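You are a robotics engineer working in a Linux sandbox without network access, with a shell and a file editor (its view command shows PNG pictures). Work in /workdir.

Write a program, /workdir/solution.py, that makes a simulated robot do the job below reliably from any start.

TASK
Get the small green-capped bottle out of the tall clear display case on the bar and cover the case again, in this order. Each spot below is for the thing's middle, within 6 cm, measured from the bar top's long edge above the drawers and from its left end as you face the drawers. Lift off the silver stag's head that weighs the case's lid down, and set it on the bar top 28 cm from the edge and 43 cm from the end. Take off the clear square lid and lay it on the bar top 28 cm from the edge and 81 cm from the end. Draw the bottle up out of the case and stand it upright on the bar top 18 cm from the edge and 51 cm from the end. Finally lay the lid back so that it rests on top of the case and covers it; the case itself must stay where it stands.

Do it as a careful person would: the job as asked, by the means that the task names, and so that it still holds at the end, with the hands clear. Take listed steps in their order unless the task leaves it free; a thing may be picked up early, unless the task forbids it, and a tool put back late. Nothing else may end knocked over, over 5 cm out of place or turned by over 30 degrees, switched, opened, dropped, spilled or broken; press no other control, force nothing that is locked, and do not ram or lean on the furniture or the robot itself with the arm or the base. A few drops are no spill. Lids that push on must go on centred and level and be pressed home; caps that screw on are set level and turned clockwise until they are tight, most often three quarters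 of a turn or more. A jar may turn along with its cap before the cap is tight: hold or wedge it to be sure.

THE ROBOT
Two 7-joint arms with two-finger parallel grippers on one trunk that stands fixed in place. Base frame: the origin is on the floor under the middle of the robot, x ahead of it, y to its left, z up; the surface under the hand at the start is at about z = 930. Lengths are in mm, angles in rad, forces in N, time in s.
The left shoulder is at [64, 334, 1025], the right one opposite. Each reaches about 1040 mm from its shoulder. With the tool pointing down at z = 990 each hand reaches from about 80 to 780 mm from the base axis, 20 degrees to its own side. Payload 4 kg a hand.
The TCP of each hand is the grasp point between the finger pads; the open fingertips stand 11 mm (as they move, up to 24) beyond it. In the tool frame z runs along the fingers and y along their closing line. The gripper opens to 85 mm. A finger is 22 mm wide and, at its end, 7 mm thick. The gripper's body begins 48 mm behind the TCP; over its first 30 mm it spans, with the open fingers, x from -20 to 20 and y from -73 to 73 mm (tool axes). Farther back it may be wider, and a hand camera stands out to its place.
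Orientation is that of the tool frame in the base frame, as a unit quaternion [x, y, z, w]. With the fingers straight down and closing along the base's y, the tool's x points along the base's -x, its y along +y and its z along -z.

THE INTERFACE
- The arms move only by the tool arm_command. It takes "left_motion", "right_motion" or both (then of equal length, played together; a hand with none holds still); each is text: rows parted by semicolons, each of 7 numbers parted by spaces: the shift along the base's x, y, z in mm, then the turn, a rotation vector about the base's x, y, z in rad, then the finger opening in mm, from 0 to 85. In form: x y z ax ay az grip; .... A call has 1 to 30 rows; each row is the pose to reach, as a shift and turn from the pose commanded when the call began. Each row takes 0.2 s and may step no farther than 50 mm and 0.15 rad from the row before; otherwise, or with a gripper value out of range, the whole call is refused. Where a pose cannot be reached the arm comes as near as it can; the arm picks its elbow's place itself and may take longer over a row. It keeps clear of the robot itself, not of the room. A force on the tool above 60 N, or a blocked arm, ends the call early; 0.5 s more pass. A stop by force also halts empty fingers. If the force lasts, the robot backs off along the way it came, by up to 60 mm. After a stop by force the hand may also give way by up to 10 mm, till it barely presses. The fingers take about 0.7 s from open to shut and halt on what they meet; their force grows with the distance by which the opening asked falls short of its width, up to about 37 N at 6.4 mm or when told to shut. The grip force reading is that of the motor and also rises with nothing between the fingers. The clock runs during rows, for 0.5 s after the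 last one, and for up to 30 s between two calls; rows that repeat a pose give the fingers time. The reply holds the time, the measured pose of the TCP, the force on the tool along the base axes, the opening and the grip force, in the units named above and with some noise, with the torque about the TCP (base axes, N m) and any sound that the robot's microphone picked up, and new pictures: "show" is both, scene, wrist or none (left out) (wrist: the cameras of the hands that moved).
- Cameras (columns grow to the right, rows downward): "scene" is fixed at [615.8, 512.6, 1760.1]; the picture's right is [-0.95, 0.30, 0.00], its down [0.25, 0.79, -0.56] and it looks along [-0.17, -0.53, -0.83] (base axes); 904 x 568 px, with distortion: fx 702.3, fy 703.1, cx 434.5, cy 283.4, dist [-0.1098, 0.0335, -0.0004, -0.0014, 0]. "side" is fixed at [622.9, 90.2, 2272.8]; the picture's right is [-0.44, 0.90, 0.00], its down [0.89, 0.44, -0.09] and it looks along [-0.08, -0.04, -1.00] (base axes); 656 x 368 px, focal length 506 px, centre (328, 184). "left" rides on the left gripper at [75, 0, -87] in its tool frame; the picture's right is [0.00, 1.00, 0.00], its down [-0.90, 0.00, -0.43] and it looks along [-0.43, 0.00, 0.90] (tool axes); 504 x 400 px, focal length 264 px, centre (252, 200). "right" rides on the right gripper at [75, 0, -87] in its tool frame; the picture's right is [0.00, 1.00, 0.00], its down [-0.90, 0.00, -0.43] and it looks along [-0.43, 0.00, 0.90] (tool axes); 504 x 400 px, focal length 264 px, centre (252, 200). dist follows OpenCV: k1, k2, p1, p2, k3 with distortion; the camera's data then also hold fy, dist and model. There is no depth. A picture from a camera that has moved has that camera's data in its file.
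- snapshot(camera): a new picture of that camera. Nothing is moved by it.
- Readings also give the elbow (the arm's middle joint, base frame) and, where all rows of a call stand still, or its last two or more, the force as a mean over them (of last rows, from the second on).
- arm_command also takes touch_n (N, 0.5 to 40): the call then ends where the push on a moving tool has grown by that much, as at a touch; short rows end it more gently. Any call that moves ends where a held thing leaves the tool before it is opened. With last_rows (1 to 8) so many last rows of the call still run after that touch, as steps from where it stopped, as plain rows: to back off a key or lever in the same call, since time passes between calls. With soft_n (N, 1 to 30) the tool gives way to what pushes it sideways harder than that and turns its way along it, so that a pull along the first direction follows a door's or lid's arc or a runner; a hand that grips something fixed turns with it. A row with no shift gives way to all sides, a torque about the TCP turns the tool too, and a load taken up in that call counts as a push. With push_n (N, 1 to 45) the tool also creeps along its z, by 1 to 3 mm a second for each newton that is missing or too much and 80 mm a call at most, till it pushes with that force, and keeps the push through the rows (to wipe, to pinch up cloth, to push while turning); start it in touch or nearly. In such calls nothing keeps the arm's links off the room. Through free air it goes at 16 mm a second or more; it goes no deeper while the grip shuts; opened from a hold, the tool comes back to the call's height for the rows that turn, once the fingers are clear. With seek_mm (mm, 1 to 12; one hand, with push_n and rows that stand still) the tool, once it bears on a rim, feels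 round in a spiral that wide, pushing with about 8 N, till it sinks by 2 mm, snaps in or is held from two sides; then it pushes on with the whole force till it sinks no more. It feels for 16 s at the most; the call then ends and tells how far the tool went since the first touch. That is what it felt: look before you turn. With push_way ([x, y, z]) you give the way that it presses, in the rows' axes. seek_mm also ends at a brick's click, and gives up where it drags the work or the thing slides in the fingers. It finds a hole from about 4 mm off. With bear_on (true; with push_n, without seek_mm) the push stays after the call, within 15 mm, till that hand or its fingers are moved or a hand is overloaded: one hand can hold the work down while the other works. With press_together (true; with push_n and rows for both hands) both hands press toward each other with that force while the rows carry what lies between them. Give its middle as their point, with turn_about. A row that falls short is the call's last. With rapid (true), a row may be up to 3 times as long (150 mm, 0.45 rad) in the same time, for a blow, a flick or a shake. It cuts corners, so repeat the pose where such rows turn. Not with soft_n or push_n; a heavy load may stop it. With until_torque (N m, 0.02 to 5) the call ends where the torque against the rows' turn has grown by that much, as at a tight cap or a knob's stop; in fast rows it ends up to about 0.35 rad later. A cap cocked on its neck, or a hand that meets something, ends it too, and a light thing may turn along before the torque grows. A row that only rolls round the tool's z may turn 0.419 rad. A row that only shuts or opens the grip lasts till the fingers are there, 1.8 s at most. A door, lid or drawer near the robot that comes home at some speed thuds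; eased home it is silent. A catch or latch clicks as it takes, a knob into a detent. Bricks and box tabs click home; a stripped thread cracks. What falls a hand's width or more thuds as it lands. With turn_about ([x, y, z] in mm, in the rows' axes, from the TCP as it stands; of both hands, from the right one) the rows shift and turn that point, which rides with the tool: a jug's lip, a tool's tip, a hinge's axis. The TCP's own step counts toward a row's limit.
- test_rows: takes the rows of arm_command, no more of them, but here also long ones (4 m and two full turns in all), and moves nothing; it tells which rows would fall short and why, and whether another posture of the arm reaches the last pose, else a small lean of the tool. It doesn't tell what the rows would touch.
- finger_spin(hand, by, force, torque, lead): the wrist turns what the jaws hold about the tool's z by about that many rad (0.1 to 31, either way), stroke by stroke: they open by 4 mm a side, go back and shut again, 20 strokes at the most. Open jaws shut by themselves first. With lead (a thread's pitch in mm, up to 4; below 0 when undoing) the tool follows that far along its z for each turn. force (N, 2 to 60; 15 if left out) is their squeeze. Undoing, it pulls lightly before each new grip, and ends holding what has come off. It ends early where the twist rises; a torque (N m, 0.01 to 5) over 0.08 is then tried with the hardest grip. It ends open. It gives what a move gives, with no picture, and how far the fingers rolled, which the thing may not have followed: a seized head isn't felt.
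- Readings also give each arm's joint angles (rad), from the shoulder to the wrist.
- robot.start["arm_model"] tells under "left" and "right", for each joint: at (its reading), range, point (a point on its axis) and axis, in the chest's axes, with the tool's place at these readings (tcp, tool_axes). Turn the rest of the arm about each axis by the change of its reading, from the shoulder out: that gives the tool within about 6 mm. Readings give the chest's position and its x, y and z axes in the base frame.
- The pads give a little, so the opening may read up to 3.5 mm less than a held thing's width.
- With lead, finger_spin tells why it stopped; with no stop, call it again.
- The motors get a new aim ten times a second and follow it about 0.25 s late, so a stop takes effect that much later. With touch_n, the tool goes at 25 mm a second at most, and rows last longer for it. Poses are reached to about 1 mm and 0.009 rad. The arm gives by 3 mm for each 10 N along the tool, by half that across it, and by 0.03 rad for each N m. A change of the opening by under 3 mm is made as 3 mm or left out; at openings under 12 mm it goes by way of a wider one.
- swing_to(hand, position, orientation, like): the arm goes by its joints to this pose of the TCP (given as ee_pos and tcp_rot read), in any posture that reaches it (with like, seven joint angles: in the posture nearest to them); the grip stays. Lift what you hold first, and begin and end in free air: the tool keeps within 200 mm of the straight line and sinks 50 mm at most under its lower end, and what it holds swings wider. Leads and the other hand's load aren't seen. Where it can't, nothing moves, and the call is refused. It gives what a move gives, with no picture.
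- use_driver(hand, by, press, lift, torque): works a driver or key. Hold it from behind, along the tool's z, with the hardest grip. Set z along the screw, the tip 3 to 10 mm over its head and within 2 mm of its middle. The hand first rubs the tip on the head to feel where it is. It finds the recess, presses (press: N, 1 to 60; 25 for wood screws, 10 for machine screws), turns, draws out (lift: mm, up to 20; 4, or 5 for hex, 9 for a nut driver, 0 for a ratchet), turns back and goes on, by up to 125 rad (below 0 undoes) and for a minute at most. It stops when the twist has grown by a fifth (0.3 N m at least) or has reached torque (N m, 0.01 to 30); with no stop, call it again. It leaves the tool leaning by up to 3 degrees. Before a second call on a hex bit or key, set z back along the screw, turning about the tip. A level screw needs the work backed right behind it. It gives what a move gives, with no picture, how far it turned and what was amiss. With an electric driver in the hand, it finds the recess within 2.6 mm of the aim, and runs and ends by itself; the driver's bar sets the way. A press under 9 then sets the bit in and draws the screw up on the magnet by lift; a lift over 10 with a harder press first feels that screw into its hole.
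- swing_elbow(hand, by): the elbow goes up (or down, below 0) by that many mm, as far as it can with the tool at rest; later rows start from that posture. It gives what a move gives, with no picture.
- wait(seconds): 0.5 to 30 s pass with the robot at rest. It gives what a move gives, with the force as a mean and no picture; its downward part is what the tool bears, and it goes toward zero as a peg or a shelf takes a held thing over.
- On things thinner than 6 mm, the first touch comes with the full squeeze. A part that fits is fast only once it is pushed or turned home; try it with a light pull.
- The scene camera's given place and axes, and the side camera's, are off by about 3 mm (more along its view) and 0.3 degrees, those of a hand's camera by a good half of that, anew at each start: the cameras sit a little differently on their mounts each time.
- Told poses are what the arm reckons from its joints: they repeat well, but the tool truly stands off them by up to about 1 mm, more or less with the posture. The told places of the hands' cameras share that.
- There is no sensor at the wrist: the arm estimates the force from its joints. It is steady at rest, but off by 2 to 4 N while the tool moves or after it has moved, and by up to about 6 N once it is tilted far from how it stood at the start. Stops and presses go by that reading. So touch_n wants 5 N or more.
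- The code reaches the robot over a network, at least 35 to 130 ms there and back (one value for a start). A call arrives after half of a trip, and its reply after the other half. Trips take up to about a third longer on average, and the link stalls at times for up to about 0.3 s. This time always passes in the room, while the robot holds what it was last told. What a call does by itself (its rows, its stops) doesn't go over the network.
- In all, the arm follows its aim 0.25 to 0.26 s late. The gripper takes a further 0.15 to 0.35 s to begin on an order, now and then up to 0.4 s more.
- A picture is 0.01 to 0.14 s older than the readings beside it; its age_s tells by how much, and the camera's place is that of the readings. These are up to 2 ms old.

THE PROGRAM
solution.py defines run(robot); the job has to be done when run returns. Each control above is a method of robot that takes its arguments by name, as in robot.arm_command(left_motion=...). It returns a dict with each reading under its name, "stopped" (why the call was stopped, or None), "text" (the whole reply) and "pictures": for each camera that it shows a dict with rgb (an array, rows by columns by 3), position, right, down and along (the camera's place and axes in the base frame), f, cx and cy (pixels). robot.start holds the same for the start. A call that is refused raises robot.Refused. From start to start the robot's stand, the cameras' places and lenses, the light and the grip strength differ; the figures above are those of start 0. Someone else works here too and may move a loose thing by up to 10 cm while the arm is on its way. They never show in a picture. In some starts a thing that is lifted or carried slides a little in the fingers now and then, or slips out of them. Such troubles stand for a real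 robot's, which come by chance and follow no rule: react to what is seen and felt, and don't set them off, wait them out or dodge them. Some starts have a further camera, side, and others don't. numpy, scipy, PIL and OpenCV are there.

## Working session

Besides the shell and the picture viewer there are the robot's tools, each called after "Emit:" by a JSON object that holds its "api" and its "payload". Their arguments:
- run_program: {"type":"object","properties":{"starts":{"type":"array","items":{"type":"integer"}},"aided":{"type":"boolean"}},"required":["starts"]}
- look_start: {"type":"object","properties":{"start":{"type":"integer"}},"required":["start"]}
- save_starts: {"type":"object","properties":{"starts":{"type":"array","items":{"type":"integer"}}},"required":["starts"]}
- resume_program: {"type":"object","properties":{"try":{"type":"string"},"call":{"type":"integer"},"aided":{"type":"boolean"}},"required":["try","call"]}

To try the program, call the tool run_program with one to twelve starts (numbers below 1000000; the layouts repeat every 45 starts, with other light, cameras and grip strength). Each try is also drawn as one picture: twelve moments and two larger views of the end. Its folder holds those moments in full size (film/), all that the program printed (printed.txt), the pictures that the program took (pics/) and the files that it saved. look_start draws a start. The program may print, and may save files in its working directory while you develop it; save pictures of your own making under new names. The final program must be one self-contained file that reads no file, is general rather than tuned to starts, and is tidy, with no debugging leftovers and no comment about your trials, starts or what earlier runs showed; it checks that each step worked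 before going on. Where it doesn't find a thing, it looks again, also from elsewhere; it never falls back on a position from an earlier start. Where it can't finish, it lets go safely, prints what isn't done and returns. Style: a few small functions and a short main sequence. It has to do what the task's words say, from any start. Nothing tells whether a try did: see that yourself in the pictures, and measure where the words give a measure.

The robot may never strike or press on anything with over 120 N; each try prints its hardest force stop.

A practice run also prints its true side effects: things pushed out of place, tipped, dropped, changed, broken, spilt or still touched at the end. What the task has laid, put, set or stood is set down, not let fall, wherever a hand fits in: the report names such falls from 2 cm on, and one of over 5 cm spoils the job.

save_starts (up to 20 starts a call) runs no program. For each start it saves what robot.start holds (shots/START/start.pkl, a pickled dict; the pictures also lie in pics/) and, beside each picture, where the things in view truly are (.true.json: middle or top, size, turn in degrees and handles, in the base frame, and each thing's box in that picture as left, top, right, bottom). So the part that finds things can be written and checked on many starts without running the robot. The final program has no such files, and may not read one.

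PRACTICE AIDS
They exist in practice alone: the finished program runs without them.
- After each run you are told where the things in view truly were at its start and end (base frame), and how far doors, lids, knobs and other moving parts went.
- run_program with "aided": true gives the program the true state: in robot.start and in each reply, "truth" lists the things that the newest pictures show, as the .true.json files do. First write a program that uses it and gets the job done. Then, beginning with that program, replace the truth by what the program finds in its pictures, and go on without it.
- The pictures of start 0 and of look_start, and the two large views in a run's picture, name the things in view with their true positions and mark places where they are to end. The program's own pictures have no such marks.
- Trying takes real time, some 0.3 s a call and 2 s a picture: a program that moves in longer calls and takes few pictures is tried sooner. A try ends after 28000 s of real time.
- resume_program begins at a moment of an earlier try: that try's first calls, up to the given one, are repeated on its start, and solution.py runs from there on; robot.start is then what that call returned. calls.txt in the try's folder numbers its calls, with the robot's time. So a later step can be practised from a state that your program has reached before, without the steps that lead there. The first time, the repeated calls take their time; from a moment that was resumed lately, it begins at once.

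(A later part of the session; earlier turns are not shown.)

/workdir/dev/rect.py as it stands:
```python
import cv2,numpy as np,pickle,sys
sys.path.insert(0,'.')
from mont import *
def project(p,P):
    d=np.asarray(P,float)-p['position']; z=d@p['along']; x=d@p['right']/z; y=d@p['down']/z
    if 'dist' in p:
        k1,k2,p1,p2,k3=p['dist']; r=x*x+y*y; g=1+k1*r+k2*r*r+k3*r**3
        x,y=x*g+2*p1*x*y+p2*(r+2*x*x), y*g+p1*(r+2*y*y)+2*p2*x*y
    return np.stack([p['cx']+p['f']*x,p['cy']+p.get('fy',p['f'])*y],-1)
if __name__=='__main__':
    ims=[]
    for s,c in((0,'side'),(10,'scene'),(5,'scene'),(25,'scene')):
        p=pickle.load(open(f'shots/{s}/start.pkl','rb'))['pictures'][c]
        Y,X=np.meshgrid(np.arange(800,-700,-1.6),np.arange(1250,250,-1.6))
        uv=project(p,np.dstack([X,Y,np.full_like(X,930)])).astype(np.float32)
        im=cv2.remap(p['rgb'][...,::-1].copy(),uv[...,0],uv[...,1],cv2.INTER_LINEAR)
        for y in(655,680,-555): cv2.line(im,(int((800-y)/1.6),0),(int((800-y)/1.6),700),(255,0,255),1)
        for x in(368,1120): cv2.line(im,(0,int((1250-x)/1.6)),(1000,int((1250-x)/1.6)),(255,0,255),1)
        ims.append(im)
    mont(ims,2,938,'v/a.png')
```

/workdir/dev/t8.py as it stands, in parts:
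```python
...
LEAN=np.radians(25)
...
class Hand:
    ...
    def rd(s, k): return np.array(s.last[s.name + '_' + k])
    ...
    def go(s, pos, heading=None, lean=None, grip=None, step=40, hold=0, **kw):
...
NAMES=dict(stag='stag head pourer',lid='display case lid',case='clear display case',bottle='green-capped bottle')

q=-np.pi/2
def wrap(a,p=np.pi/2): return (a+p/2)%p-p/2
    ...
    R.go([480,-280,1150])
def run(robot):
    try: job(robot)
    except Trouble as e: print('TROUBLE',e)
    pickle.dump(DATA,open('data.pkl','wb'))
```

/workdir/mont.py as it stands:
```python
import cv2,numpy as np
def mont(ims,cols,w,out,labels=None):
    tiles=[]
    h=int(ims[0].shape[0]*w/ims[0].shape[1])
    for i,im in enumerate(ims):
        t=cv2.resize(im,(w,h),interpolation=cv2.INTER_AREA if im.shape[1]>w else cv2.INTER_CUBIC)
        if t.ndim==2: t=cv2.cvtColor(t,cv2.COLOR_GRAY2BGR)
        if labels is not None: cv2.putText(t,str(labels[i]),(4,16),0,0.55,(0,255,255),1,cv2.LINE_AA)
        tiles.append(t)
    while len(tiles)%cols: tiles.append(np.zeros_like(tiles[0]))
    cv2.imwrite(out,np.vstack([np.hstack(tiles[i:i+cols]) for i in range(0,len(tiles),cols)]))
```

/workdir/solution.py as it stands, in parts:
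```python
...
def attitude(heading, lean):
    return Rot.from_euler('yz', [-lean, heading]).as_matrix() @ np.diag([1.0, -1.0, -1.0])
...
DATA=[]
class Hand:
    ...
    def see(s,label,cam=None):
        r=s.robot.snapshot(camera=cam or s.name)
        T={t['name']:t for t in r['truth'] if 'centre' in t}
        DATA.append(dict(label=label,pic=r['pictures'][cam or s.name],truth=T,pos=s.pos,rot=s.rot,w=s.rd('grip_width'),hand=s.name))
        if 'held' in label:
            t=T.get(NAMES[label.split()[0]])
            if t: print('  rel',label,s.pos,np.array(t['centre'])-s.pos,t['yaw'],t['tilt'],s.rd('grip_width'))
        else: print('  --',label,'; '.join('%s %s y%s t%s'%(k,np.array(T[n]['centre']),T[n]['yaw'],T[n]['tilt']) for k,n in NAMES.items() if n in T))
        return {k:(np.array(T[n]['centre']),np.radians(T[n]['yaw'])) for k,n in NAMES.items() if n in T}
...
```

```bash
cd /workdir && for s in 0 4 6 12 18 24; do echo == $s; grep -v "lid held\|bottle" runs/011_start$s/printed.txt | grep -n "stag held\|go l\|TROUBLE\|LOST\|True\|False" | head -12 | cut -c1-190; done
python3 - <<'E'
import pickle,cv2,sys
sys.path.insert(0,'.')
from mont import *
ims=[];lab=[]
for s in (0,12,18,24):
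    D=pickle.load(open(f'runs/011_start{s}/data.pkl','rb'))
    for i in (2,3,4,5):
        ims.append(cv2.resize(D[i]['pic']['rgb'][...,::-1],(504,400))); lab.append(f"{s}:{i} {D[i]['label']}")
mont(ims,4,440,'v/a.png',lab)
E
```

```text
== 0
2:True 4
5:go l t=14.0 pos [ 649.3   81.1 1099. ] err 3.6 f [-2.4  0.5  0.6] w 24.0 gf 0.3 stopped in row 10 (left hand): the force on the tool changed by as muc
6:  rel stag held [ 649.5   81.2 1099.4] [ -0.5 -32.2  -0.4] 2.0 1 15.9
7:go l t=18.5 pos [ 649.8  271.8 1114.8] err 0.8 f [-2.5  1.2  1.5] w 0.0 gf 28.5 stopped in row 8 (left hand): the held thing left the tool; the comman heard: thud
8:  -- LOST stag [718. 117. 962.] y85.0 t77; lid [ 650.   37. 1070.] y-13.0 t0; case [ 649.   38. 1000.] y-13.0 t0
9:  -- LOST stag [710. 121. 959.] y88.0 t78; lid [ 650.   37. 1070.] y-13.0 t0; case [ 649.   38. 1000.] y-13.0 t0
10:  -- LOST stag [710. 121. 959.] y88.0 t78; lid [ 650.   37. 1070.] y-13.0 t0; case [ 649.   38. 1000.] y-13.0 t0
11:TROUBLE stag lost
16:go l t=74.5 pos [ 546.3  148.  1040.4] err 10.1 f [-2.5 -1.8 -0.4] w 21.2 gf 36.6 stopped in row 12 (left hand): the force on the tool changed by as muc
== 4
2:True 4
5:go l t=14.1 pos [ 650.1   30.4 1099. ] err 4.2 f [ 1.  -0.1  6.8] w 24.6 gf 0.0 
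6:  rel stag held [ 650.    30.7 1099.5] [  0.  -31.7   0.5] 1.0 2 16.0
7:go l t=16.8 pos [ 650.4   30.8 1109.4] err 5.1 f [ 0.1 -1.   1. ] w 16.0 gf 36.8 
8:  rel stag held [ 649.7  220.1 1115.1] [  0.3 -31.1  -0.1] 1.0 2 16.0
9:  rel stag held [650.5 221.2 966. ] [  0.5 -31.2   0. ] 1.0 2 16.0
10:go l t=23.9 pos [650.2 221.  956.5] err 8.5 f [ 0.5 -0.2  1.9] w 16.0 gf 36.7 stopped in row 11 (left hand): the force on the tool changed by as muc
16:go l t=77.9 pos [ 546.   104.9 1039.7] err 9.3 f [ 1.  -0.1  2. ] w 21.1 gf 36.8 stopped in row 13 (left hand): the force on the tool changed by as muc
== 6
2:True 4
5:go l t=14.9 pos [ 600.2   31.7 1098.9] err 5.3 f [ 0.5 -0.1  1.4] w 23.7 gf 0.1 stopped in row 10 (left hand): the force on the tool changed by as muc
6:  rel stag held [ 600.3   31.8 1099.8] [ -0.3 -33.8  -0.8] 1.0 1 15.6
7:  rel stag held [ 600.2  221.  1115.6] [ -0.2 -34.   -0.6] 0.0 0 15.6
8:  rel stag held [600.5 223.  966. ] [  0.5 -34.    0. ] 1.0 1 15.6
9:go l t=23.7 pos [600.4 222.9 957.1] err 9.1 f [0.2 0.9 2.2] w 15.6 gf 44.0 stopped in row 10 (left hand): the force on the tool changed by as muc
15:go l t=78.3 pos [ 495.7  104.5 1039.7] err 9.1 f [1.2 0.8 0.9] w 21.3 gf 44.0 stopped in row 12 (left hand): the force on the tool changed by as muc
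== 12
2:True 4
5:go l t=15.0 pos [ 600.3  -19.3 1099.1] err 5.0 f [-0.1  0.3  6.1] w 24.3 gf 0.0 
6:  rel stag held [ 599.6  -19.2 1099.3] [  0.4 -32.8   0.7] 2.0 2 16.0
7:go l t=17.2 pos [ 600.5  -19.1 1108.8] err 5.6 f [ 1.2  1.  -0.9] w 16.0 gf 33.9 
8:  rel stag held [ 599.3  170.3 1115.4] [  0.7 -32.3  -0.4] 2.0 1 16.0
9:go l t=21.3 pos [599.7 170.7 965.3] err 1.0 f [-0.1 -0.1  0.8] w 0.0 gf 27.3 stopped in row 6 (left hand): the held thing left the tool; the comman
10:  -- LOST stag [611. 121. 956.] y24.0 t1; lid [ 601.  -50. 1070.] y0.0 t0; case [ 600.  -50. 1000.] y0.0 t0
11:  -- LOST stag [611. 121. 956.] y24.0 t1; lid [ 601.  -50. 1070.] y0.0 t0; case [ 600.  -50. 1000.] y0.0 t0
12:  -- LOST stag [611. 121. 956.] y24.0 t1; lid [ 601.  -50. 1070.] y0.0 t0; case [ 600.  -50. 1000.] y0.0 t0
13:TROUBLE stag lost
18:go l t=77.7 pos [ 495.7   55.3 1039.7] err 9.0 f [0.1 0.6 1. ] w 21.1 gf 33.6 stopped in row 12 (left hand): the force on the tool changed by as muc
== 18
2:True 5
5:go l t=15.3 pos [ 549.7   31.1 1099. ] err 4.6 f [-0.2 -0.7  6.3] w 23.5 gf 0.0 
6:  rel stag held [ 549.9   30.8 1099.4] [ -0.9 -31.8   0.6] 1.0 2 16.1
7:go l t=18.0 pos [ 549.3   30.6 1110.1] err 4.3 f [-0.5 -0.7  0.4] w 16.1 gf 0.0 
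8:go l t=19.3 pos [ 550.1  101.7 1111.1] err 119.1 f [-1.3 -1.4  0.2] w 0.0 gf 29.5 stopped in row 4 (left hand): the held thing left the tool; the comman
9:  -- LOST stag [ 551.   12. 1099.] y4.0 t1; lid [ 550.   -1. 1070.] y0.0 t0; case [ 550.    0. 1000.] y0.0 t0
10:  -- LOST stag [ 551.   12. 1099.] y4.0 t1; lid [ 550.   -1. 1070.] y0.0 t0; case [ 550.    0. 1000.] y0.0 t0
11:  -- LOST stag [ 551.   12. 1099.] y4.0 t1; lid [ 550.   -1. 1070.] y0.0 t0; case [ 550.    0. 1000.] y0.0 t0
12:TROUBLE stag lost
18:go l t=60.9 pos [ 546.7    6.4 1089.2] err 21.5 f [-1.  -1.2  1.5] w 31.7 gf 0.0 stopped in row 7 (left hand): the force on the tool changed by as much
== 24
2:True 4
5:go l t=13.8 pos [ 649.9   30.5 1098.9] err 3.9 f [-0.1  1.8  5.7] w 24.1 gf 0.3 
6:  rel stag held [ 649.6   31.  1099.2] [  0.4 -32.    0.8] 2.0 2 15.9
7:go l t=16.6 pos [ 650.3   30.6 1108.9] err 5.4 f [ 1.1  0.7 -0.4] w 15.9 gf 38.5 
8:go l t=18.3 pos [ 649.2  162.  1114. ] err 59.0 f [ 0.3  0.7 -0.7] w 0.0 gf 31.4 stopped in row 6 (left hand): the held thing left the tool; the comman
9:  -- LOST stag [775.  46. 962.] y68.0 t162; lid [ 653.   -7. 1070.] y-5.0 t0; case [ 653.   -7. 1000.] y-5.0 t0
10:  -- LOST stag [790.  41. 958.] y62.0 t113; lid [ 653.   -7. 1070.] y-5.0 t0; case [ 653.   -7. 1000.] y-5.0 t0
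11:  -- LOST stag [790.  41. 958.] y62.0 t113; lid [ 653.   -7. 1070.] y-5.0 t0; case [ 653.   -7. 1000.] y-5.0 t0
12:TROUBLE stag lost
17:go l t=72.1 pos [ 547.   101.3 1039.3] err 7.6 f [0.4 1.4 0.6] w 21.1 gf 38.2 stopped in row 14 (left hand): the force on the tool changed by as muc
```

View /workdir/v/a.png

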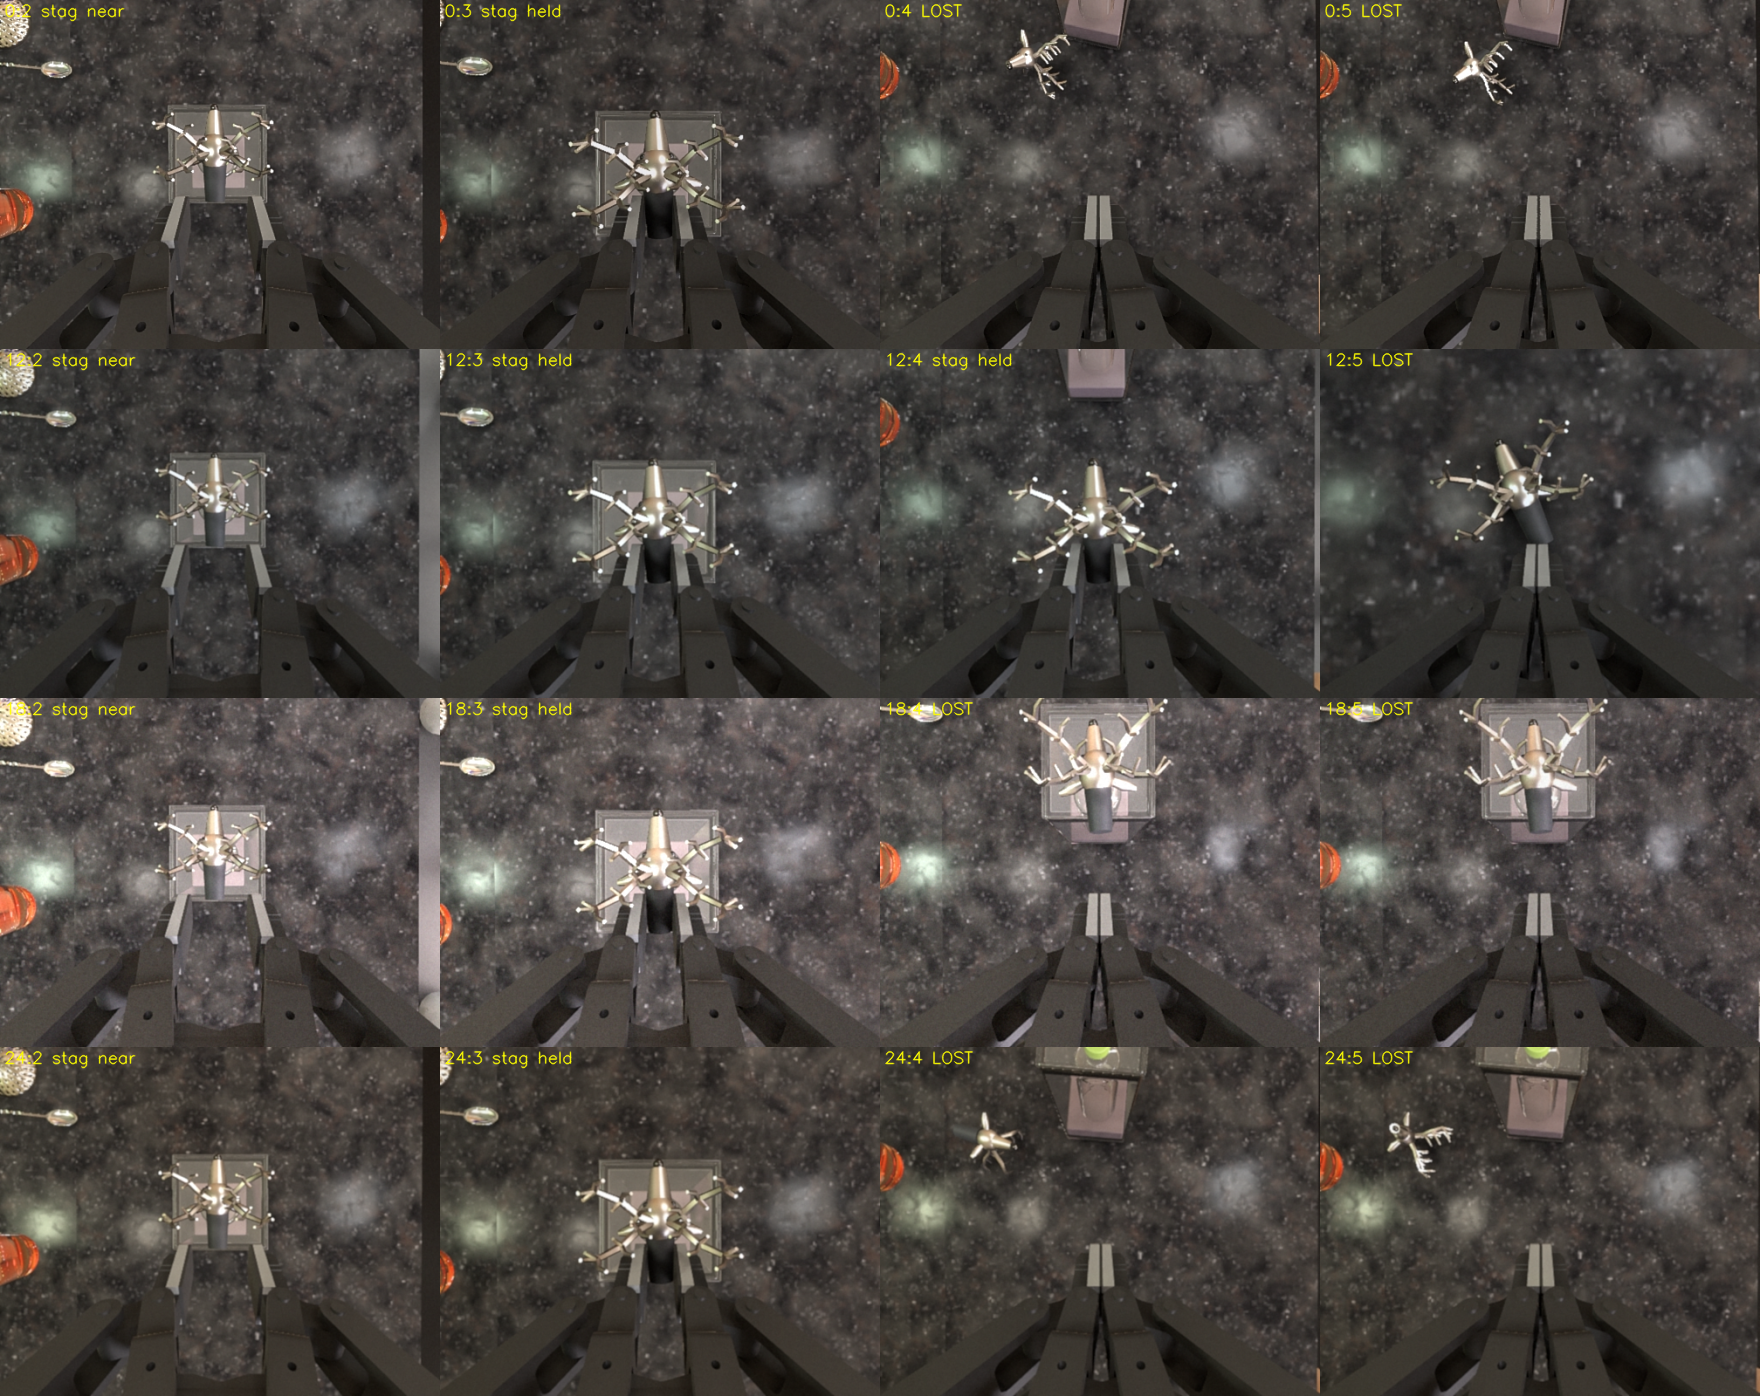

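```bash
cd /workdir && sed -n 1,16p runs/011_start0/calls.txt | tr '\n' ';'; echo; sed -n 1,16p runs/011_start24/calls.txt | tr '\n' ';'; python3 - <<'E'
src=open('dev/t8.py').read()
head=src[:src.index('q=-np.pi/2')]
open('dev/lib3.py','w').write(head)
open('solution.py','w').write(head+'''
def run(robot):
    L=Hand(robot,'left'); L.heading,L.lean,L.grip=-np.pi/2,LEAN,0
    def rel():
        t=[t for t in L.last['truth'] if t['name']==NAMES['stag']]
        print('%.1f'%L.last['time'],L.pos,L.rd('grip_width'),L.rd('grip_force'),*[(np.array(x['centre'])-L.pos,x['yaw'],x['tilt']) for x in t])
    p=L.pos
    try:
        for i in range(1,20):
            L.go(p+[0,10*i,0],step=10); rel()
        for i in range(1,12):
            L.go(p+[0,190,-12*i],step=12); rel()
    except Trouble as e: print(e)
''')
E
```

```text
1 3.5 s arm_command;2 3.7 s snapshot;3 6.7 s arm_command;4 6.8 s snapshot;5 8.4 s arm_command;6 8.5 s snapshot;7 9.9 s arm_command;8 11.1 s arm_command;9 14.0 s arm_command;10 15.3 s arm_command;11 15.4 s snapshot;12 16.4 s arm_command;13 18.5 s arm_command;14 18.6 s snapshot;15 21.4 s wait;16 21.5 s snapshot;
1 3.6 s arm_command;2 3.7 s snapshot;3 7.0 s arm_command;4 7.0 s snapshot;5 8.5 s arm_command;6 8.5 s snapshot;7 9.9 s arm_command;8 11.0 s arm_command;9 13.8 s arm_command;10 15.5 s arm_command;11 15.5 s snapshot;12 16.6 s arm_command;13 18.3 s arm_command;14 18.4 s snapshot;15 20.9 s wait;16 21.0 s snapshot;
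```

Emit:
{"api": "resume_program", "payload": {"try": "runs/011_start0", "call": 12, "aided": true}}

```text
start 0: the program ran to its end; ended at 30 s after 16 calls; force stops 0; side effects: stag pourer was dropped, not set down; picture: runs/012_start0/film.png
truly, at the start (base frame, mm): stag head pourer middle [652.0, 49.0, 1099.0], turned 0.0 degrees; bar top top [748.0, 50.0, 930.0], turned -90.0 degrees; display case lid middle [650.0, 50.0, 1070.0], turned 0.0 degrees; clear display case middle [650.0, 50.0, 1000.0], turned 0.0 degrees
truly, at the end (base frame, mm): stag head pourer middle [645.0, 317.0, 956.0], turned -139.0 degrees; bar top top [748.0, 50.0, 930.0], turned -90.0 degrees; display case lid middle [649.0, 50.0, 1070.0], turned 0.0 degrees; clear display case middle [650.0, 50.0, 1000.0], turned 0.0 degrees; ice cube middle [911.0, 103.0, 1020.0], turned -155.0 degrees; ice cube middle [931.0, 112.0, 1035.0], turned -52.0 degrees; mixing glass middle [931.0, 113.0, 1005.0], turned -90.0 degrees; ice cube middle [940.0, 93.0, 1019.0], turned -63.0 degrees; top left bar cupboard drawer middle [621.0, 350.0, 777.0], slid to 0.0 (shut 0.0, open 455.0); footed glass middle [968.0, 398.0, 988.0], turned -90.0 degrees
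truly, parts that move: top left bar cupboard drawer slides from 0 (shut) to 455 (open) mm: 0 at the start, 0 to 0 on the way, 0 at the end
17.2 [ 649.7   91.  1113.7] 15.9 36.2 (array([ -0.7, -32. ,   0.3]), 2.0, 1)
18.0 [ 650.   100.6 1114.7] 15.9 37.0 (array([  0. , -31.6,  -0.7]), 2.0, 1)
19.0 [ 649.7  110.5 1113.6] 15.9 36.6 (array([  0.3, -32.5,  -0.6]), 2.0, 1)
20.1 [ 650.3  120.7 1114.1] 15.9 36.1 (array([ -0.3, -31.7,  -0.1]), 2.0, 1)
20.9 [ 649.5  129.7 1113.6] 15.9 36.6 (array([ -0.5, -31.7,   0.4]), 1.0, 1)
21.9 [ 649.9  140.9 1115.1] 15.9 37.2 (array([  0.1, -31.9,  -0.1]), 2.0, 1)
22.7 [ 650.2  151.  1113.6] 15.9 36.7 (array([ -0.2, -32. ,   0.4]), 2.0, 1)
23.5 [ 649.7  160.7 1114. ] 15.9 36.4 (array([ -0.7, -32.7,   0. ]), 1.0, 1)
24.3 [ 650.2  170.4 1113.8] 15.9 37.0 (array([ -0.2, -32.4,   0.2]), 2.0, 1)
25.3 [ 650.4  180.5 1114.9] 15.9 36.5 (array([ -0.4, -32.5,   0.1]), 2.0, 1)
26.3 [ 648.7  190.9 1113.4] 14.8 36.6 (array([  0.3, -32.9,  -2.4]), 0.0, 5)
go l t=27.3 pos [ 650.2  200.5 1115.2] err 1.1 f [-2.7  0.5  0.1] w 0.0 gf 28.7 stopped in row 1 (left hand): the held thing left the tool; the comman heard: thud
  -- LOST stag [641. 294. 964.] y-110.0 t16; lid [ 649.   50. 1070.] y0.0 t0; case [ 650.   50. 1000.] y0.0 t0
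  -- LOST stag [645. 317. 956.] y-139.0 t1; lid [ 649.   50. 1070.] y0.0 t0; case [ 650.   50. 1000.] y0.0 t0
  -- LOST stag [645. 317. 956.] y-139.0 t1; lid [ 649.   50. 1070.] y0.0 t0; case [ 650.   50. 1000.] y0.0 t0
lost
```

```bash
cd /workdir && python3 - <<'E'
head=open('dev/lib3.py').read()
open('solution.py','w').write(head+'''
def run(robot):
    L=Hand(robot,'left'); R=Hand(robot,'right')
    s=np.array([t for t in robot.start['truth'] if t['name']==NAMES['stag']][0]['centre'])
    r=robot.test_rows(left_motion='0 0 30 0 0 0 85; 0 0 500 0 0 0 85'); print({k:v for k,v in r.items() if k!='truth'})
    r=robot.test_rows(left_motion='100 0 0 0 0 0 85'); print({k:v for k,v in r.items() if k!='truth'})
    def view(H,h,l):
        h,l=np.radians([h,l])
        try: H.go(s-attitude(h,l)@[46,0,70],h,l)
        except Trouble as e: print('short',h,l)
        H.see('view %d %d'%(np.degrees(h).round(),np.degrees(l).round()))
    L.go(s+[-100,150,100],-np.pi/2,LEAN)
    for h,l in((-90,25),(-90,55),(-90,85),(-90,110),(-65,90),(-45,90),(-45,60),(-20,60),(0,25),(0,55),(0,80),(0,50)): view(L,h,l)
    L.go(s+[-150,250,100],0,LEAN)
    R.go(s+[-100,-150,100],np.pi/2,LEAN)
    for h,l in((90,25),(90,55),(90,85),(90,110),(65,90),(45,90),(45,60),(20,80),(0,80),(0,100)): view(R,h,l)
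    pickle.dump(DATA,open('data.pkl','wb'))
''')
E
```

```text
(no output)
```

Emit:
{"api": "run_program", "payload": {"starts": [6], "aided": true}}

```text
start 6: the program crashed; ended at 11 s after 14 calls; force stops 0; side effects: none; picture: runs/013_start6/film.png
truly, at the start (base frame, mm): stag head pourer middle [602.0, -1.0, 1099.0], turned 0.0 degrees; bar top top [697.0, 0.0, 930.0], turned -90.0 degrees; display case lid middle [600.0, 0.0, 1070.0], turned 0.0 degrees; clear display case middle [600.0, 0.0, 1000.0], turned 0.0 degrees
truly, at the end (base frame, mm): stag head pourer middle [602.0, -1.0, 1099.0], turned 0.0 degrees; bar top top [697.0, 0.0, 930.0], turned -90.0 degrees; display case lid middle [600.0, 0.0, 1070.0], turned 0.0 degrees; clear display case middle [600.0, 0.0, 1000.0], turned 0.0 degrees; ice cube middle [861.0, 53.0, 1020.0], turned -155.0 degrees; ice cube middle [881.0, 62.0, 1035.0], turned -52.0 degrees; mixing glass middle [881.0, 63.0, 1005.0], turned -90.0 degrees; ice cube middle [890.0, 43.0, 1019.0], turned -63.0 degrees; bar spoon middle [918.0, -136.0, 938.0], turned 174.0 degrees; julep strainer middle [929.0, -195.0, 941.0], turned -94.0 degrees; footed glass middle [918.0, 348.0, 988.0], turned -90.0 degrees
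truly, parts that move: top left bar cupboard drawer slides from 0 (shut) to 455 (open) mm: 0 at the start, 0 to 0 on the way, 0 at the end
 'left hand would fall short: row 2 (row 2: joint 6 at its end (1 is at the shoulder); short by 434.0 mm and 0.0 rad; no clear posture reaches the last pose from here)', 'left hand would fall short': 'row 2 (row 2: joint 6 at its end (1 is at the shoulder); short by 434.0 mm and 0.0 rad; no clear posture reaches the last pose from here)', 'pictures': {}}
{'stopped': None, 'text': 'every row is in reach', 'every row is in reach': '', 'pictures': {}}
  -- view -90 25 stag [ 602.   -1. 1099.] y0.0 t1; lid [ 600.    0. 1070.] y0.0 t0; case [ 600.    0. 1000.] y0.0 t0
  -- view -90 55 stag [ 602.   -1. 1099.] y0.0 t1; lid [ 600.    0. 1070.] y0.0 t0; case [ 600.    0. 1000.] y0.0 t0
  -- view -90 85 stag [ 602.   -1. 1099.] y0.0 t1; lid [ 600.    0. 1070.] y0.0 t0; case [ 600.    0. 1000.] y0.0 t0
go l t=9.7 pos [ 606.9   61.  1056.1] err 27.5 f [-0.7 -2.8 -0.2] w 85.2 gf 0.1 stopped in row 4 (left hand): the arm was blocked (forearm on somethin
  -- view -90 110 stag [ 602.   -1. 1099.] y0.0 t1; lid [ 600.    0. 1070.] y0.0 t0; case [ 600.    0. 1000.] y0.0 t0
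go l t=10.6 pos [ 605.    62.5 1057.4] err 32.9 f [ 1.4 -1.   2. ] w 85.2 gf 0.0 stopped in row 2 (left hand): the arm was blocked; the commanded pose 
  -- view -65 90 stag [ 602.   -1. 1099.] y0.0 t1; lid [ 600.    0. 1070.] y0.0 t0; case [ 600.    0. 1000.] y0.0 t0
Traceback (most recent call last):
  File "solution.py", line 61, in run
    for h,l in((-90,25),(-90,55),(-90,85),(-90,110),(-65,90),(-45,90),(-45,60),(-20,60),(0,25),(0,55),(0,80),(0,50)): view(L,h,l)
                                                                                                                      ~~~~^^^^^^^
  File "solution.py", line 57, in view
    try: H.go(s-attitude(h,l)@[46,0,70],h,l)
         ~~~~^^^^^^^^^^^^^^^^^^^^^^^^^^^^^^^
  File "solution.py", line 30, in go
    s.last=s.robot.arm_command(**s.text([(w[:3],attitude(*w[3:])) for w in way[i:i+20]]),**kw)
           ~~~~~~~~~~~~~~~~~~~^^^^^^^^^^^^^^^^^^^^^^^^^^^^^^^^^^^^^^^^^^^^^^^^^^^^^^^^^^^^^^^^
Refused: row 1 steps farther than a row can; nothing moved
```

```bash
cd /workdir && python3 - <<'E'
head=open('dev/lib3.py').read()
open('solution.py','w').write(head+'''
def run(robot):
    L=Hand(robot,'left'); R=Hand(robot,'right')
    s=np.array([t for t in robot.start['truth'] if t['name']==NAMES['stag']][0]['centre'])
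    def view(H,h,l,p=(46,0,70)):
        h,l=np.radians([h,l])
        try: H.go(s-attitude(h,l)@p,h,l)
        except Trouble as e: print('short',h,l)
        H.see('view %d %d'%(np.degrees(h).round(),np.degrees(l).round()))
    low=(25,0,90)
    try:
        L.go(s+[-100,150,100],-np.pi/2,LEAN)
        for a in((-90,25),(-90,55),(-90,80),(-90,85,low),(-65,85,low),(-45,80,low),(-45,55),(0,25),(0,55)): view(L,*a)
        L.go(s+[-150,250,100],0,LEAN)
        R.go(s+[-100,-150,100],np.pi/2,LEAN)
        for a in((90,25),(90,55),(90,80),(90,85,low),(65,85,low),(45,80,low),(20,80,low),(0,80,low)): view(R,*a)
    except Exception as e: print(repr(e))
    pickle.dump(DATA,open('data.pkl','wb'))
'''.replace("H.see('view","H.see('view"))
s=open('solution.py').read().replace("        else: print('  --',label,","        elif 0: print('  --',label,")
open('solution.py','w').write(s)
E
```

```text
(no output)
```

Emit:
{"api": "run_program", "payload": {"starts": [6], "aided": true}}

```text
start 6: the program ran to its end; ended at 18 s after 20 calls; force stops 0; side effects: none; picture: runs/014_start6/film.png
truly, at the start (base frame, mm): stag head pourer middle [602.0, -1.0, 1099.0], turned 0.0 degrees; bar top top [697.0, 0.0, 930.0], turned -90.0 degrees; display case lid middle [600.0, 0.0, 1070.0], turned 0.0 degrees; clear display case middle [600.0, 0.0, 1000.0], turned 0.0 degrees
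truly, at the end (base frame, mm): stag head pourer middle [602.0, -1.0, 1099.0], turned 0.0 degrees; bar top top [697.0, 0.0, 930.0], turned -90.0 degrees; display case lid middle [600.0, 0.0, 1070.0], turned 0.0 degrees; clear display case middle [600.0, 0.0, 1000.0], turned 0.0 degrees; ice cube middle [861.0, 53.0, 1020.0], turned -155.0 degrees; ice cube middle [881.0, 62.0, 1035.0], turned -52.0 degrees; ice cube middle [890.0, 43.0, 1019.0], turned -63.0 degrees; mixing glass middle [881.0, 63.0, 1005.0], turned -90.0 degrees
truly, parts that move: top left bar cupboard drawer slides from 0 (shut) to 455 (open) mm: 0 at the start, 0 to 0 on the way, 0 at the end
go l t=17.9 pos [ 526.5   -1.  1129.1] err 28.8 f [0.6 1.2 0.2] w 85.2 gf 0.3  left hand out of reach, approached as far as the arm can: row 2 (row 2: the arm would meet the other arm; short by 3.0 mm and 0.035 rad)
short 0.0 0.9599310885968813
Refused('row 1 steps farther than a row can; nothing moved')
```

```bash
cd /workdir && python3 - <<'E'
s=open('solution.py').read()
s=s.replace("        L.go(s+[-100,150,100],-np.pi/2,LEAN)\n","        R.go([400,-400,1200],np.pi/2,LEAN)\n        L.go(s+[-100,150,100],-np.pi/2,LEAN)\n")
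s=s.replace("L.go(s+[-150,250,100],0,LEAN)","L.go([400,450,1200],0,LEAN)")
open('solution.py','w').write(s)
E
```

```text
(no output)
```

Emit:
{"api": "run_program", "payload": {"starts": [6], "aided": true}}

```text
start 6: the program ran to its end; ended at 42 s after 37 calls; force stops 0; side effects: none; picture: runs/015_start6/film.png
truly, at the start (base frame, mm): stag head pourer middle [602.0, -1.0, 1099.0], turned 0.0 degrees; bar top top [697.0, 0.0, 930.0], turned -90.0 degrees; display case lid middle [600.0, 0.0, 1070.0], turned 0.0 degrees; clear display case middle [600.0, 0.0, 1000.0], turned 0.0 degrees
truly, at the end (base frame, mm): stag head pourer middle [602.0, -1.0, 1099.0], turned 0.0 degrees; bar top top [697.0, 0.0, 930.0], turned -90.0 degrees; display case lid middle [600.0, 0.0, 1070.0], turned 0.0 degrees; clear display case middle [600.0, 0.0, 1000.0], turned 0.0 degrees; ice cube middle [861.0, 53.0, 1020.0], turned -155.0 degrees; ice cube middle [881.0, 62.0, 1035.0], turned -52.0 degrees; ice cube middle [890.0, 43.0, 1019.0], turned -63.0 degrees; mixing glass middle [881.0, 63.0, 1005.0], turned -90.0 degrees; julep strainer middle [929.0, -195.0, 941.0], turned -94.0 degrees
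truly, parts that move: top left bar cupboard drawer slides from 0 (shut) to 455 (open) mm: 0 at the start, 0 to 0 on the way, 0 at the end; gift box lid turns from 0 (shut) to 170 (open) degrees: -0 at the start, -0 to -0 on the way, -0 at the end
go r t=42.2 pos [ 516.7  -37.  1090.2] err 4.7 f [-1.2 -0.8 -1.5] w 85.2 gf 0.0  right hand out of reach, approached as far as the arm can: row 4 (row 4: the arm would meet the robot's body; short by 5.0 mm and 0.052 rad)
Refused('row 1 steps farther than a row can; nothing moved')
```

```bash
cd /workdir && cat > dev/crop.py <<'E'
import pickle,cv2,sys,numpy as np
sys.path.insert(0,'.'); sys.path.insert(0,'dev')
from mont import *
from rect import project
def crop(e,c,half=65,size=440):
    uv=project(e['pic'],c); M=np.array([[size/2/half,0,size/2-uv[0]*size/2/half],[0,size/2/half,size/2-uv[1]*size/2/half]])
    return cv2.warpAffine(e['pic']['rgb'][...,::-1].copy(),M,(size,size),flags=cv2.INTER_CUBIC),M
if __name__=='__main__':
    D=pickle.load(open('runs/015_start6/data.pkl','rb'))
    mont([crop(e,[601,0,1097],80)[0] for e in D],4,440,'v/a.png',[f"{i} {e['label']}" for i,e in enumerate(D)])
E
python3 dev/crop.py
```

```text
(no output)
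```

View /workdir/v/a.png

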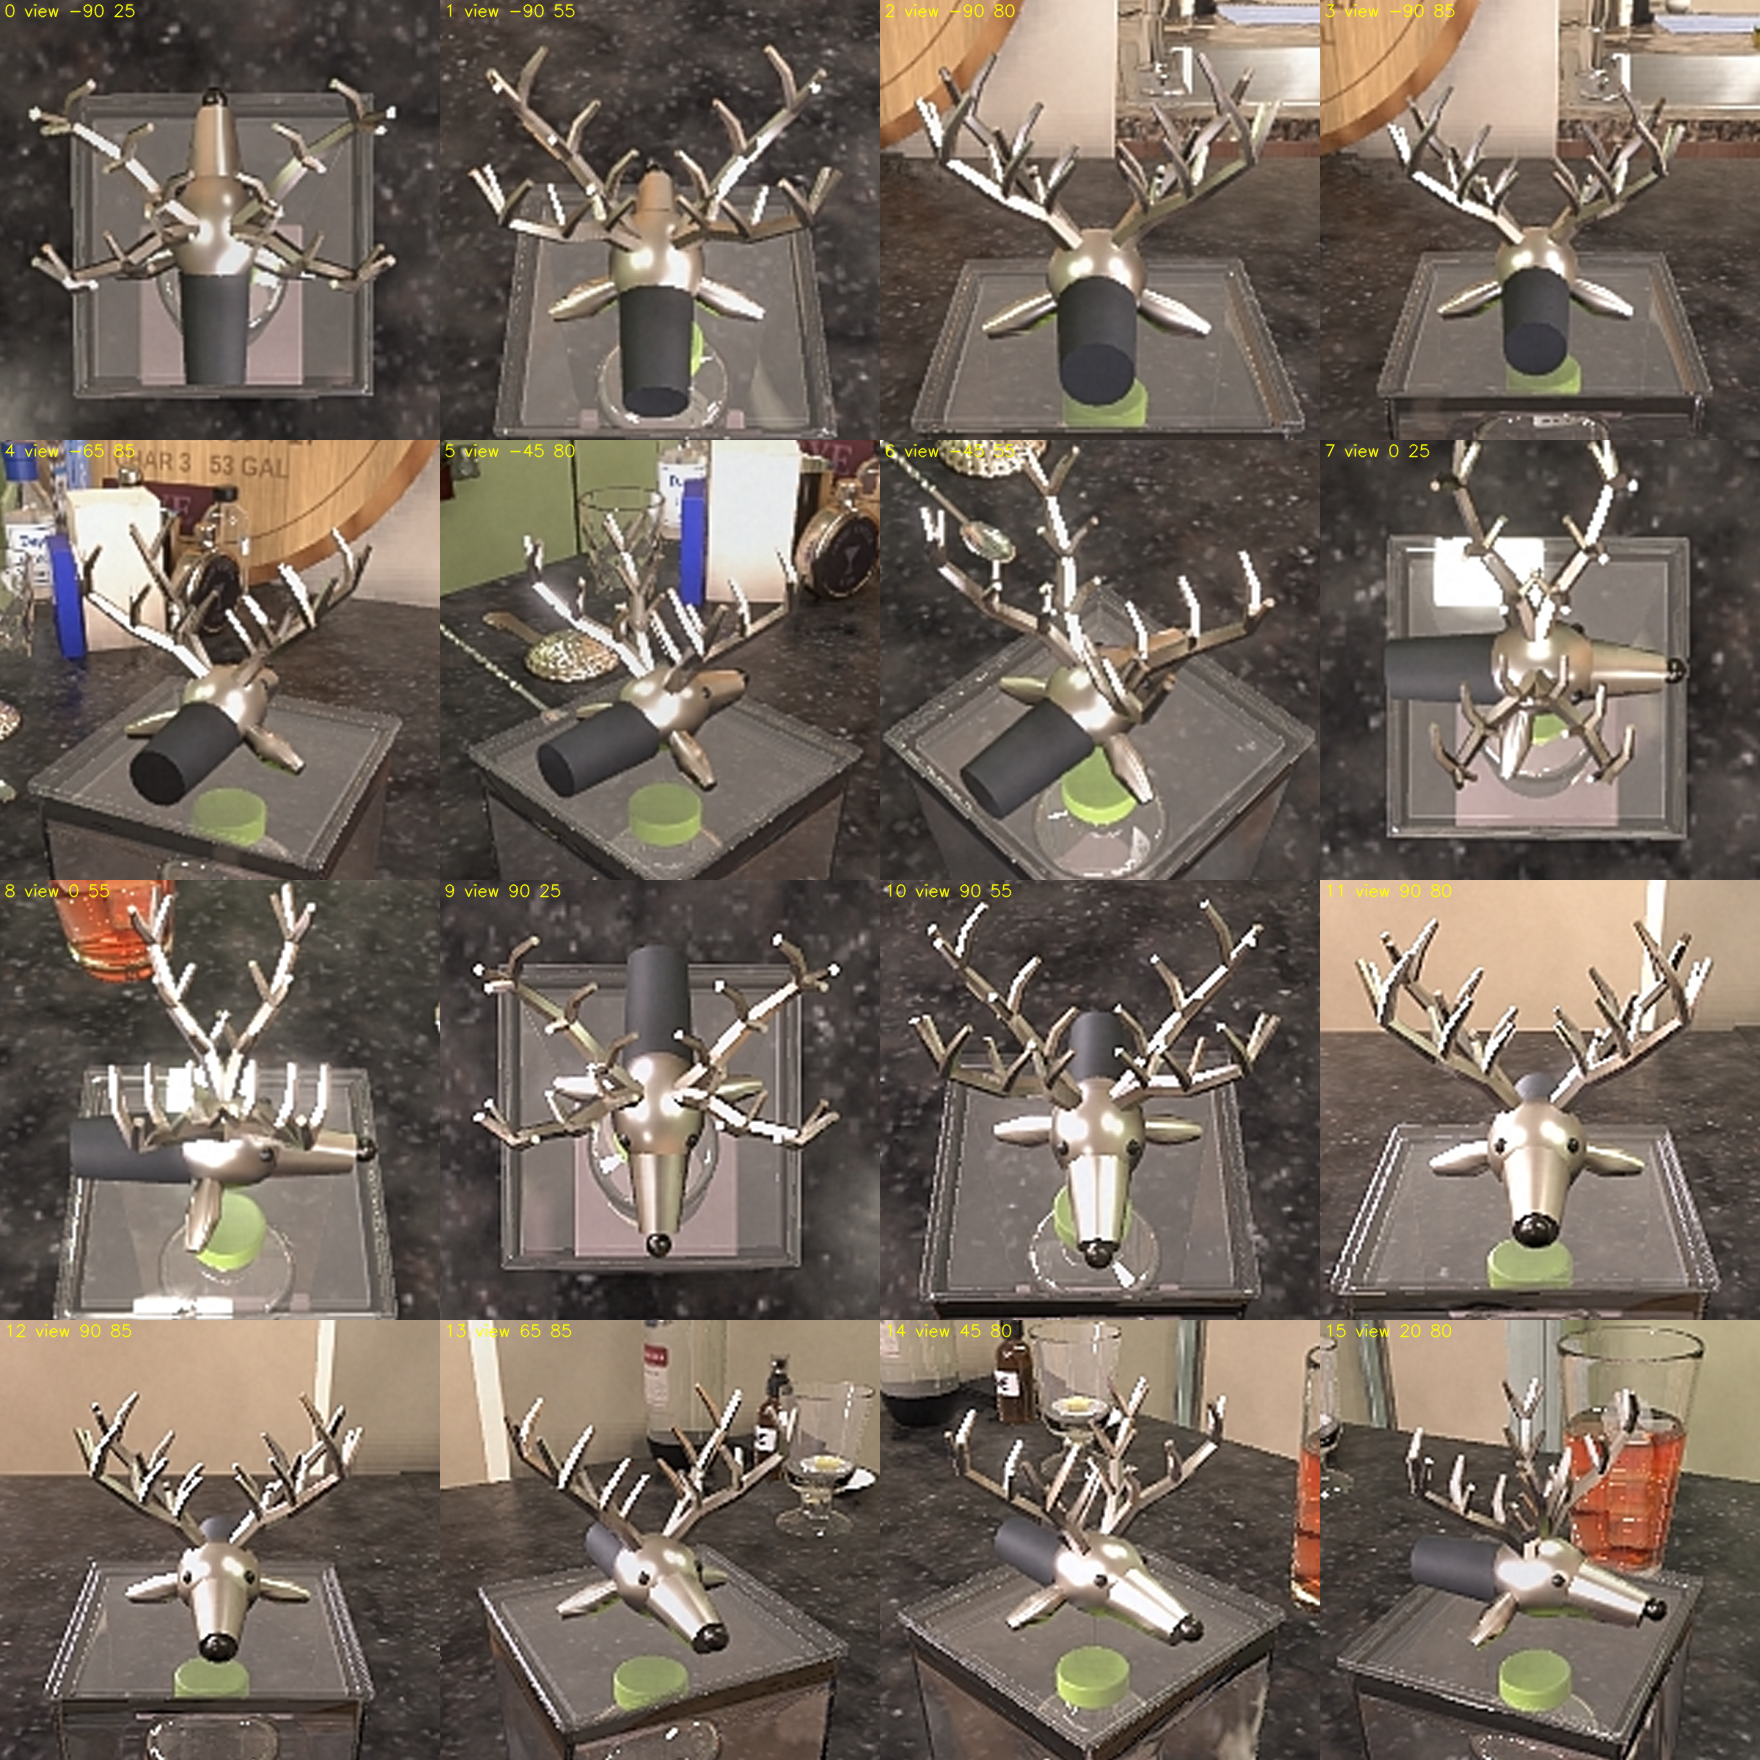

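```bash
cd /workdir && cat > dev/tri.py <<'E'
import pickle,sys,numpy as np
sys.path.insert(0,'dev')
from crop import *
from scipy.optimize import least_squares
np.set_printoptions(precision=1,suppress=True)
D=pickle.load(open('runs/015_start6/data.pkl','rb'))
Ms=[crop(e,[601,0,1097],80)[1] for e in D]
def tri(name,pts):
    obs=[]
    for x,y in pts:
        i=(y//440)*4+x//440; M=Ms[i]; obs.append((i,(np.array([x%440,y%440])-M[:,2])/M[0,0]))
    r=least_squares(lambda P:np.concatenate([project(D[i]['pic'],P)-uv for i,uv in obs]),[600,0,1090])
    print(name,r.x-[600,0,1073],'rms px %.1f'%np.sqrt(np.mean(r.fun**2)))
tri('ear+x',[(984,331),(551,317),(1201,1131),(1643,1168),(307,1597)])
tri('ear-x',[(1210,330),(764,316),(993,1132),(738,789),(1431,1168),(1476,1641),(193,1249)])
tri('earroot-x',[(1143,298),(692,290),(684,738),(205,1185)])
tri('nose',[(214,98),(658,1245),(1097,1252),(1537,1230),(1654,1609),(366,1151),(1678,668)])
tri('stopper end',[(1096,374),(654,402),(156,775),(557,770),(985,790)])
tri('eye-x',[(624,1142),(1062,1147),(1499,1145),(1558,1580),(267,1155),(706,691)])
tri('rear base',[(1078,243),(637,243),(678,1098)])
tri('rear kink',[(1050,218),(603,228),(702,1068),(1155,1045)])
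tri('rear n1',[(1003,195),(558,231),(745,1028),(130,262),(1190,1000)])
tri('rear n2',[(945,163),(502,220),(807,987),(68,276),(1235,960)])
tri('rear tipA',[(920,103),(472,174),(835,969),(36,260),(1259,928)])
tri('rear tipB',[(950,95),(490,168),(777,938),(93,286),(1204,902)])
tri('front base',[(1556,1110),(1112,1100),(190,225)])
tri('front kink',[(1582,1085),(1145,1080),(160,190),(595,200)])
tri('front n1',[(1630,1058),(1192,1082),(122,160),(558,152)])
tri('front n2',[(1688,1023),(1247,1070),(68,122),(512,105)])
tri('front tipA',[(1709,960),(1277,1018),(35,113),(491,72)])
tri('front tipB',[(1682,952),(1255,1012),(90,84),(542,48)])
tri('tine front mid',[(150,127),(597,102),(1212,1037)])
tri('tine rear mid',[(723,986),(1155,959)])
tri('tine rear low',[(680,1035),(1118,1025)])
E
python3 dev/tri.py
```

```text
ear+x [26.  10.5  2.9] rms px 0.3
ear-x [-24.8   7.2   3.5] rms px 3.3
earroot-x [-8.2  3.2  6.3] rms px 1.6
nose [  0.8 -31.6  10.9] rms px 1.8
stopper end [ 1.9 34.3  7.5] rms px 1.2
eye-x [-7.5 -8.3 17.3] rms px 1.4
rear base [ 5.6  1.8 19.3] rms px 0.6
rear kink [11.6  7.5 28.9] rms px 2.7
rear n1 [19.5 12.9 35.3] rms px 2.7
rear n2 [29.3 17.1 42.5] rms px 2.2
rear tipA [32.7 15.7 51.9] rms px 1.8
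rear tipB [24.5 20.  54.8] rms px 4.8
front base [ 5.2  0.9 22.1] rms px 2.1
front kink [12.1 -2.5 29.4] rms px 3.4
front n1 [20.1 -7.9 36. ] rms px 1.9
front n2 [ 29.2 -12.6  43.8] rms px 1.6
front tipA [ 32.4 -10.2  53.6] rms px 1.6
front tipB [ 24.9 -13.9  56.3] rms px 3.3
tine front mid [16.3 -9.7 47.9] rms px 5.6
tine rear mid [12.5 15.  47.2] rms px 0.4
tine rear low [ 5.  10.1 35.3] rms px 0.1
```

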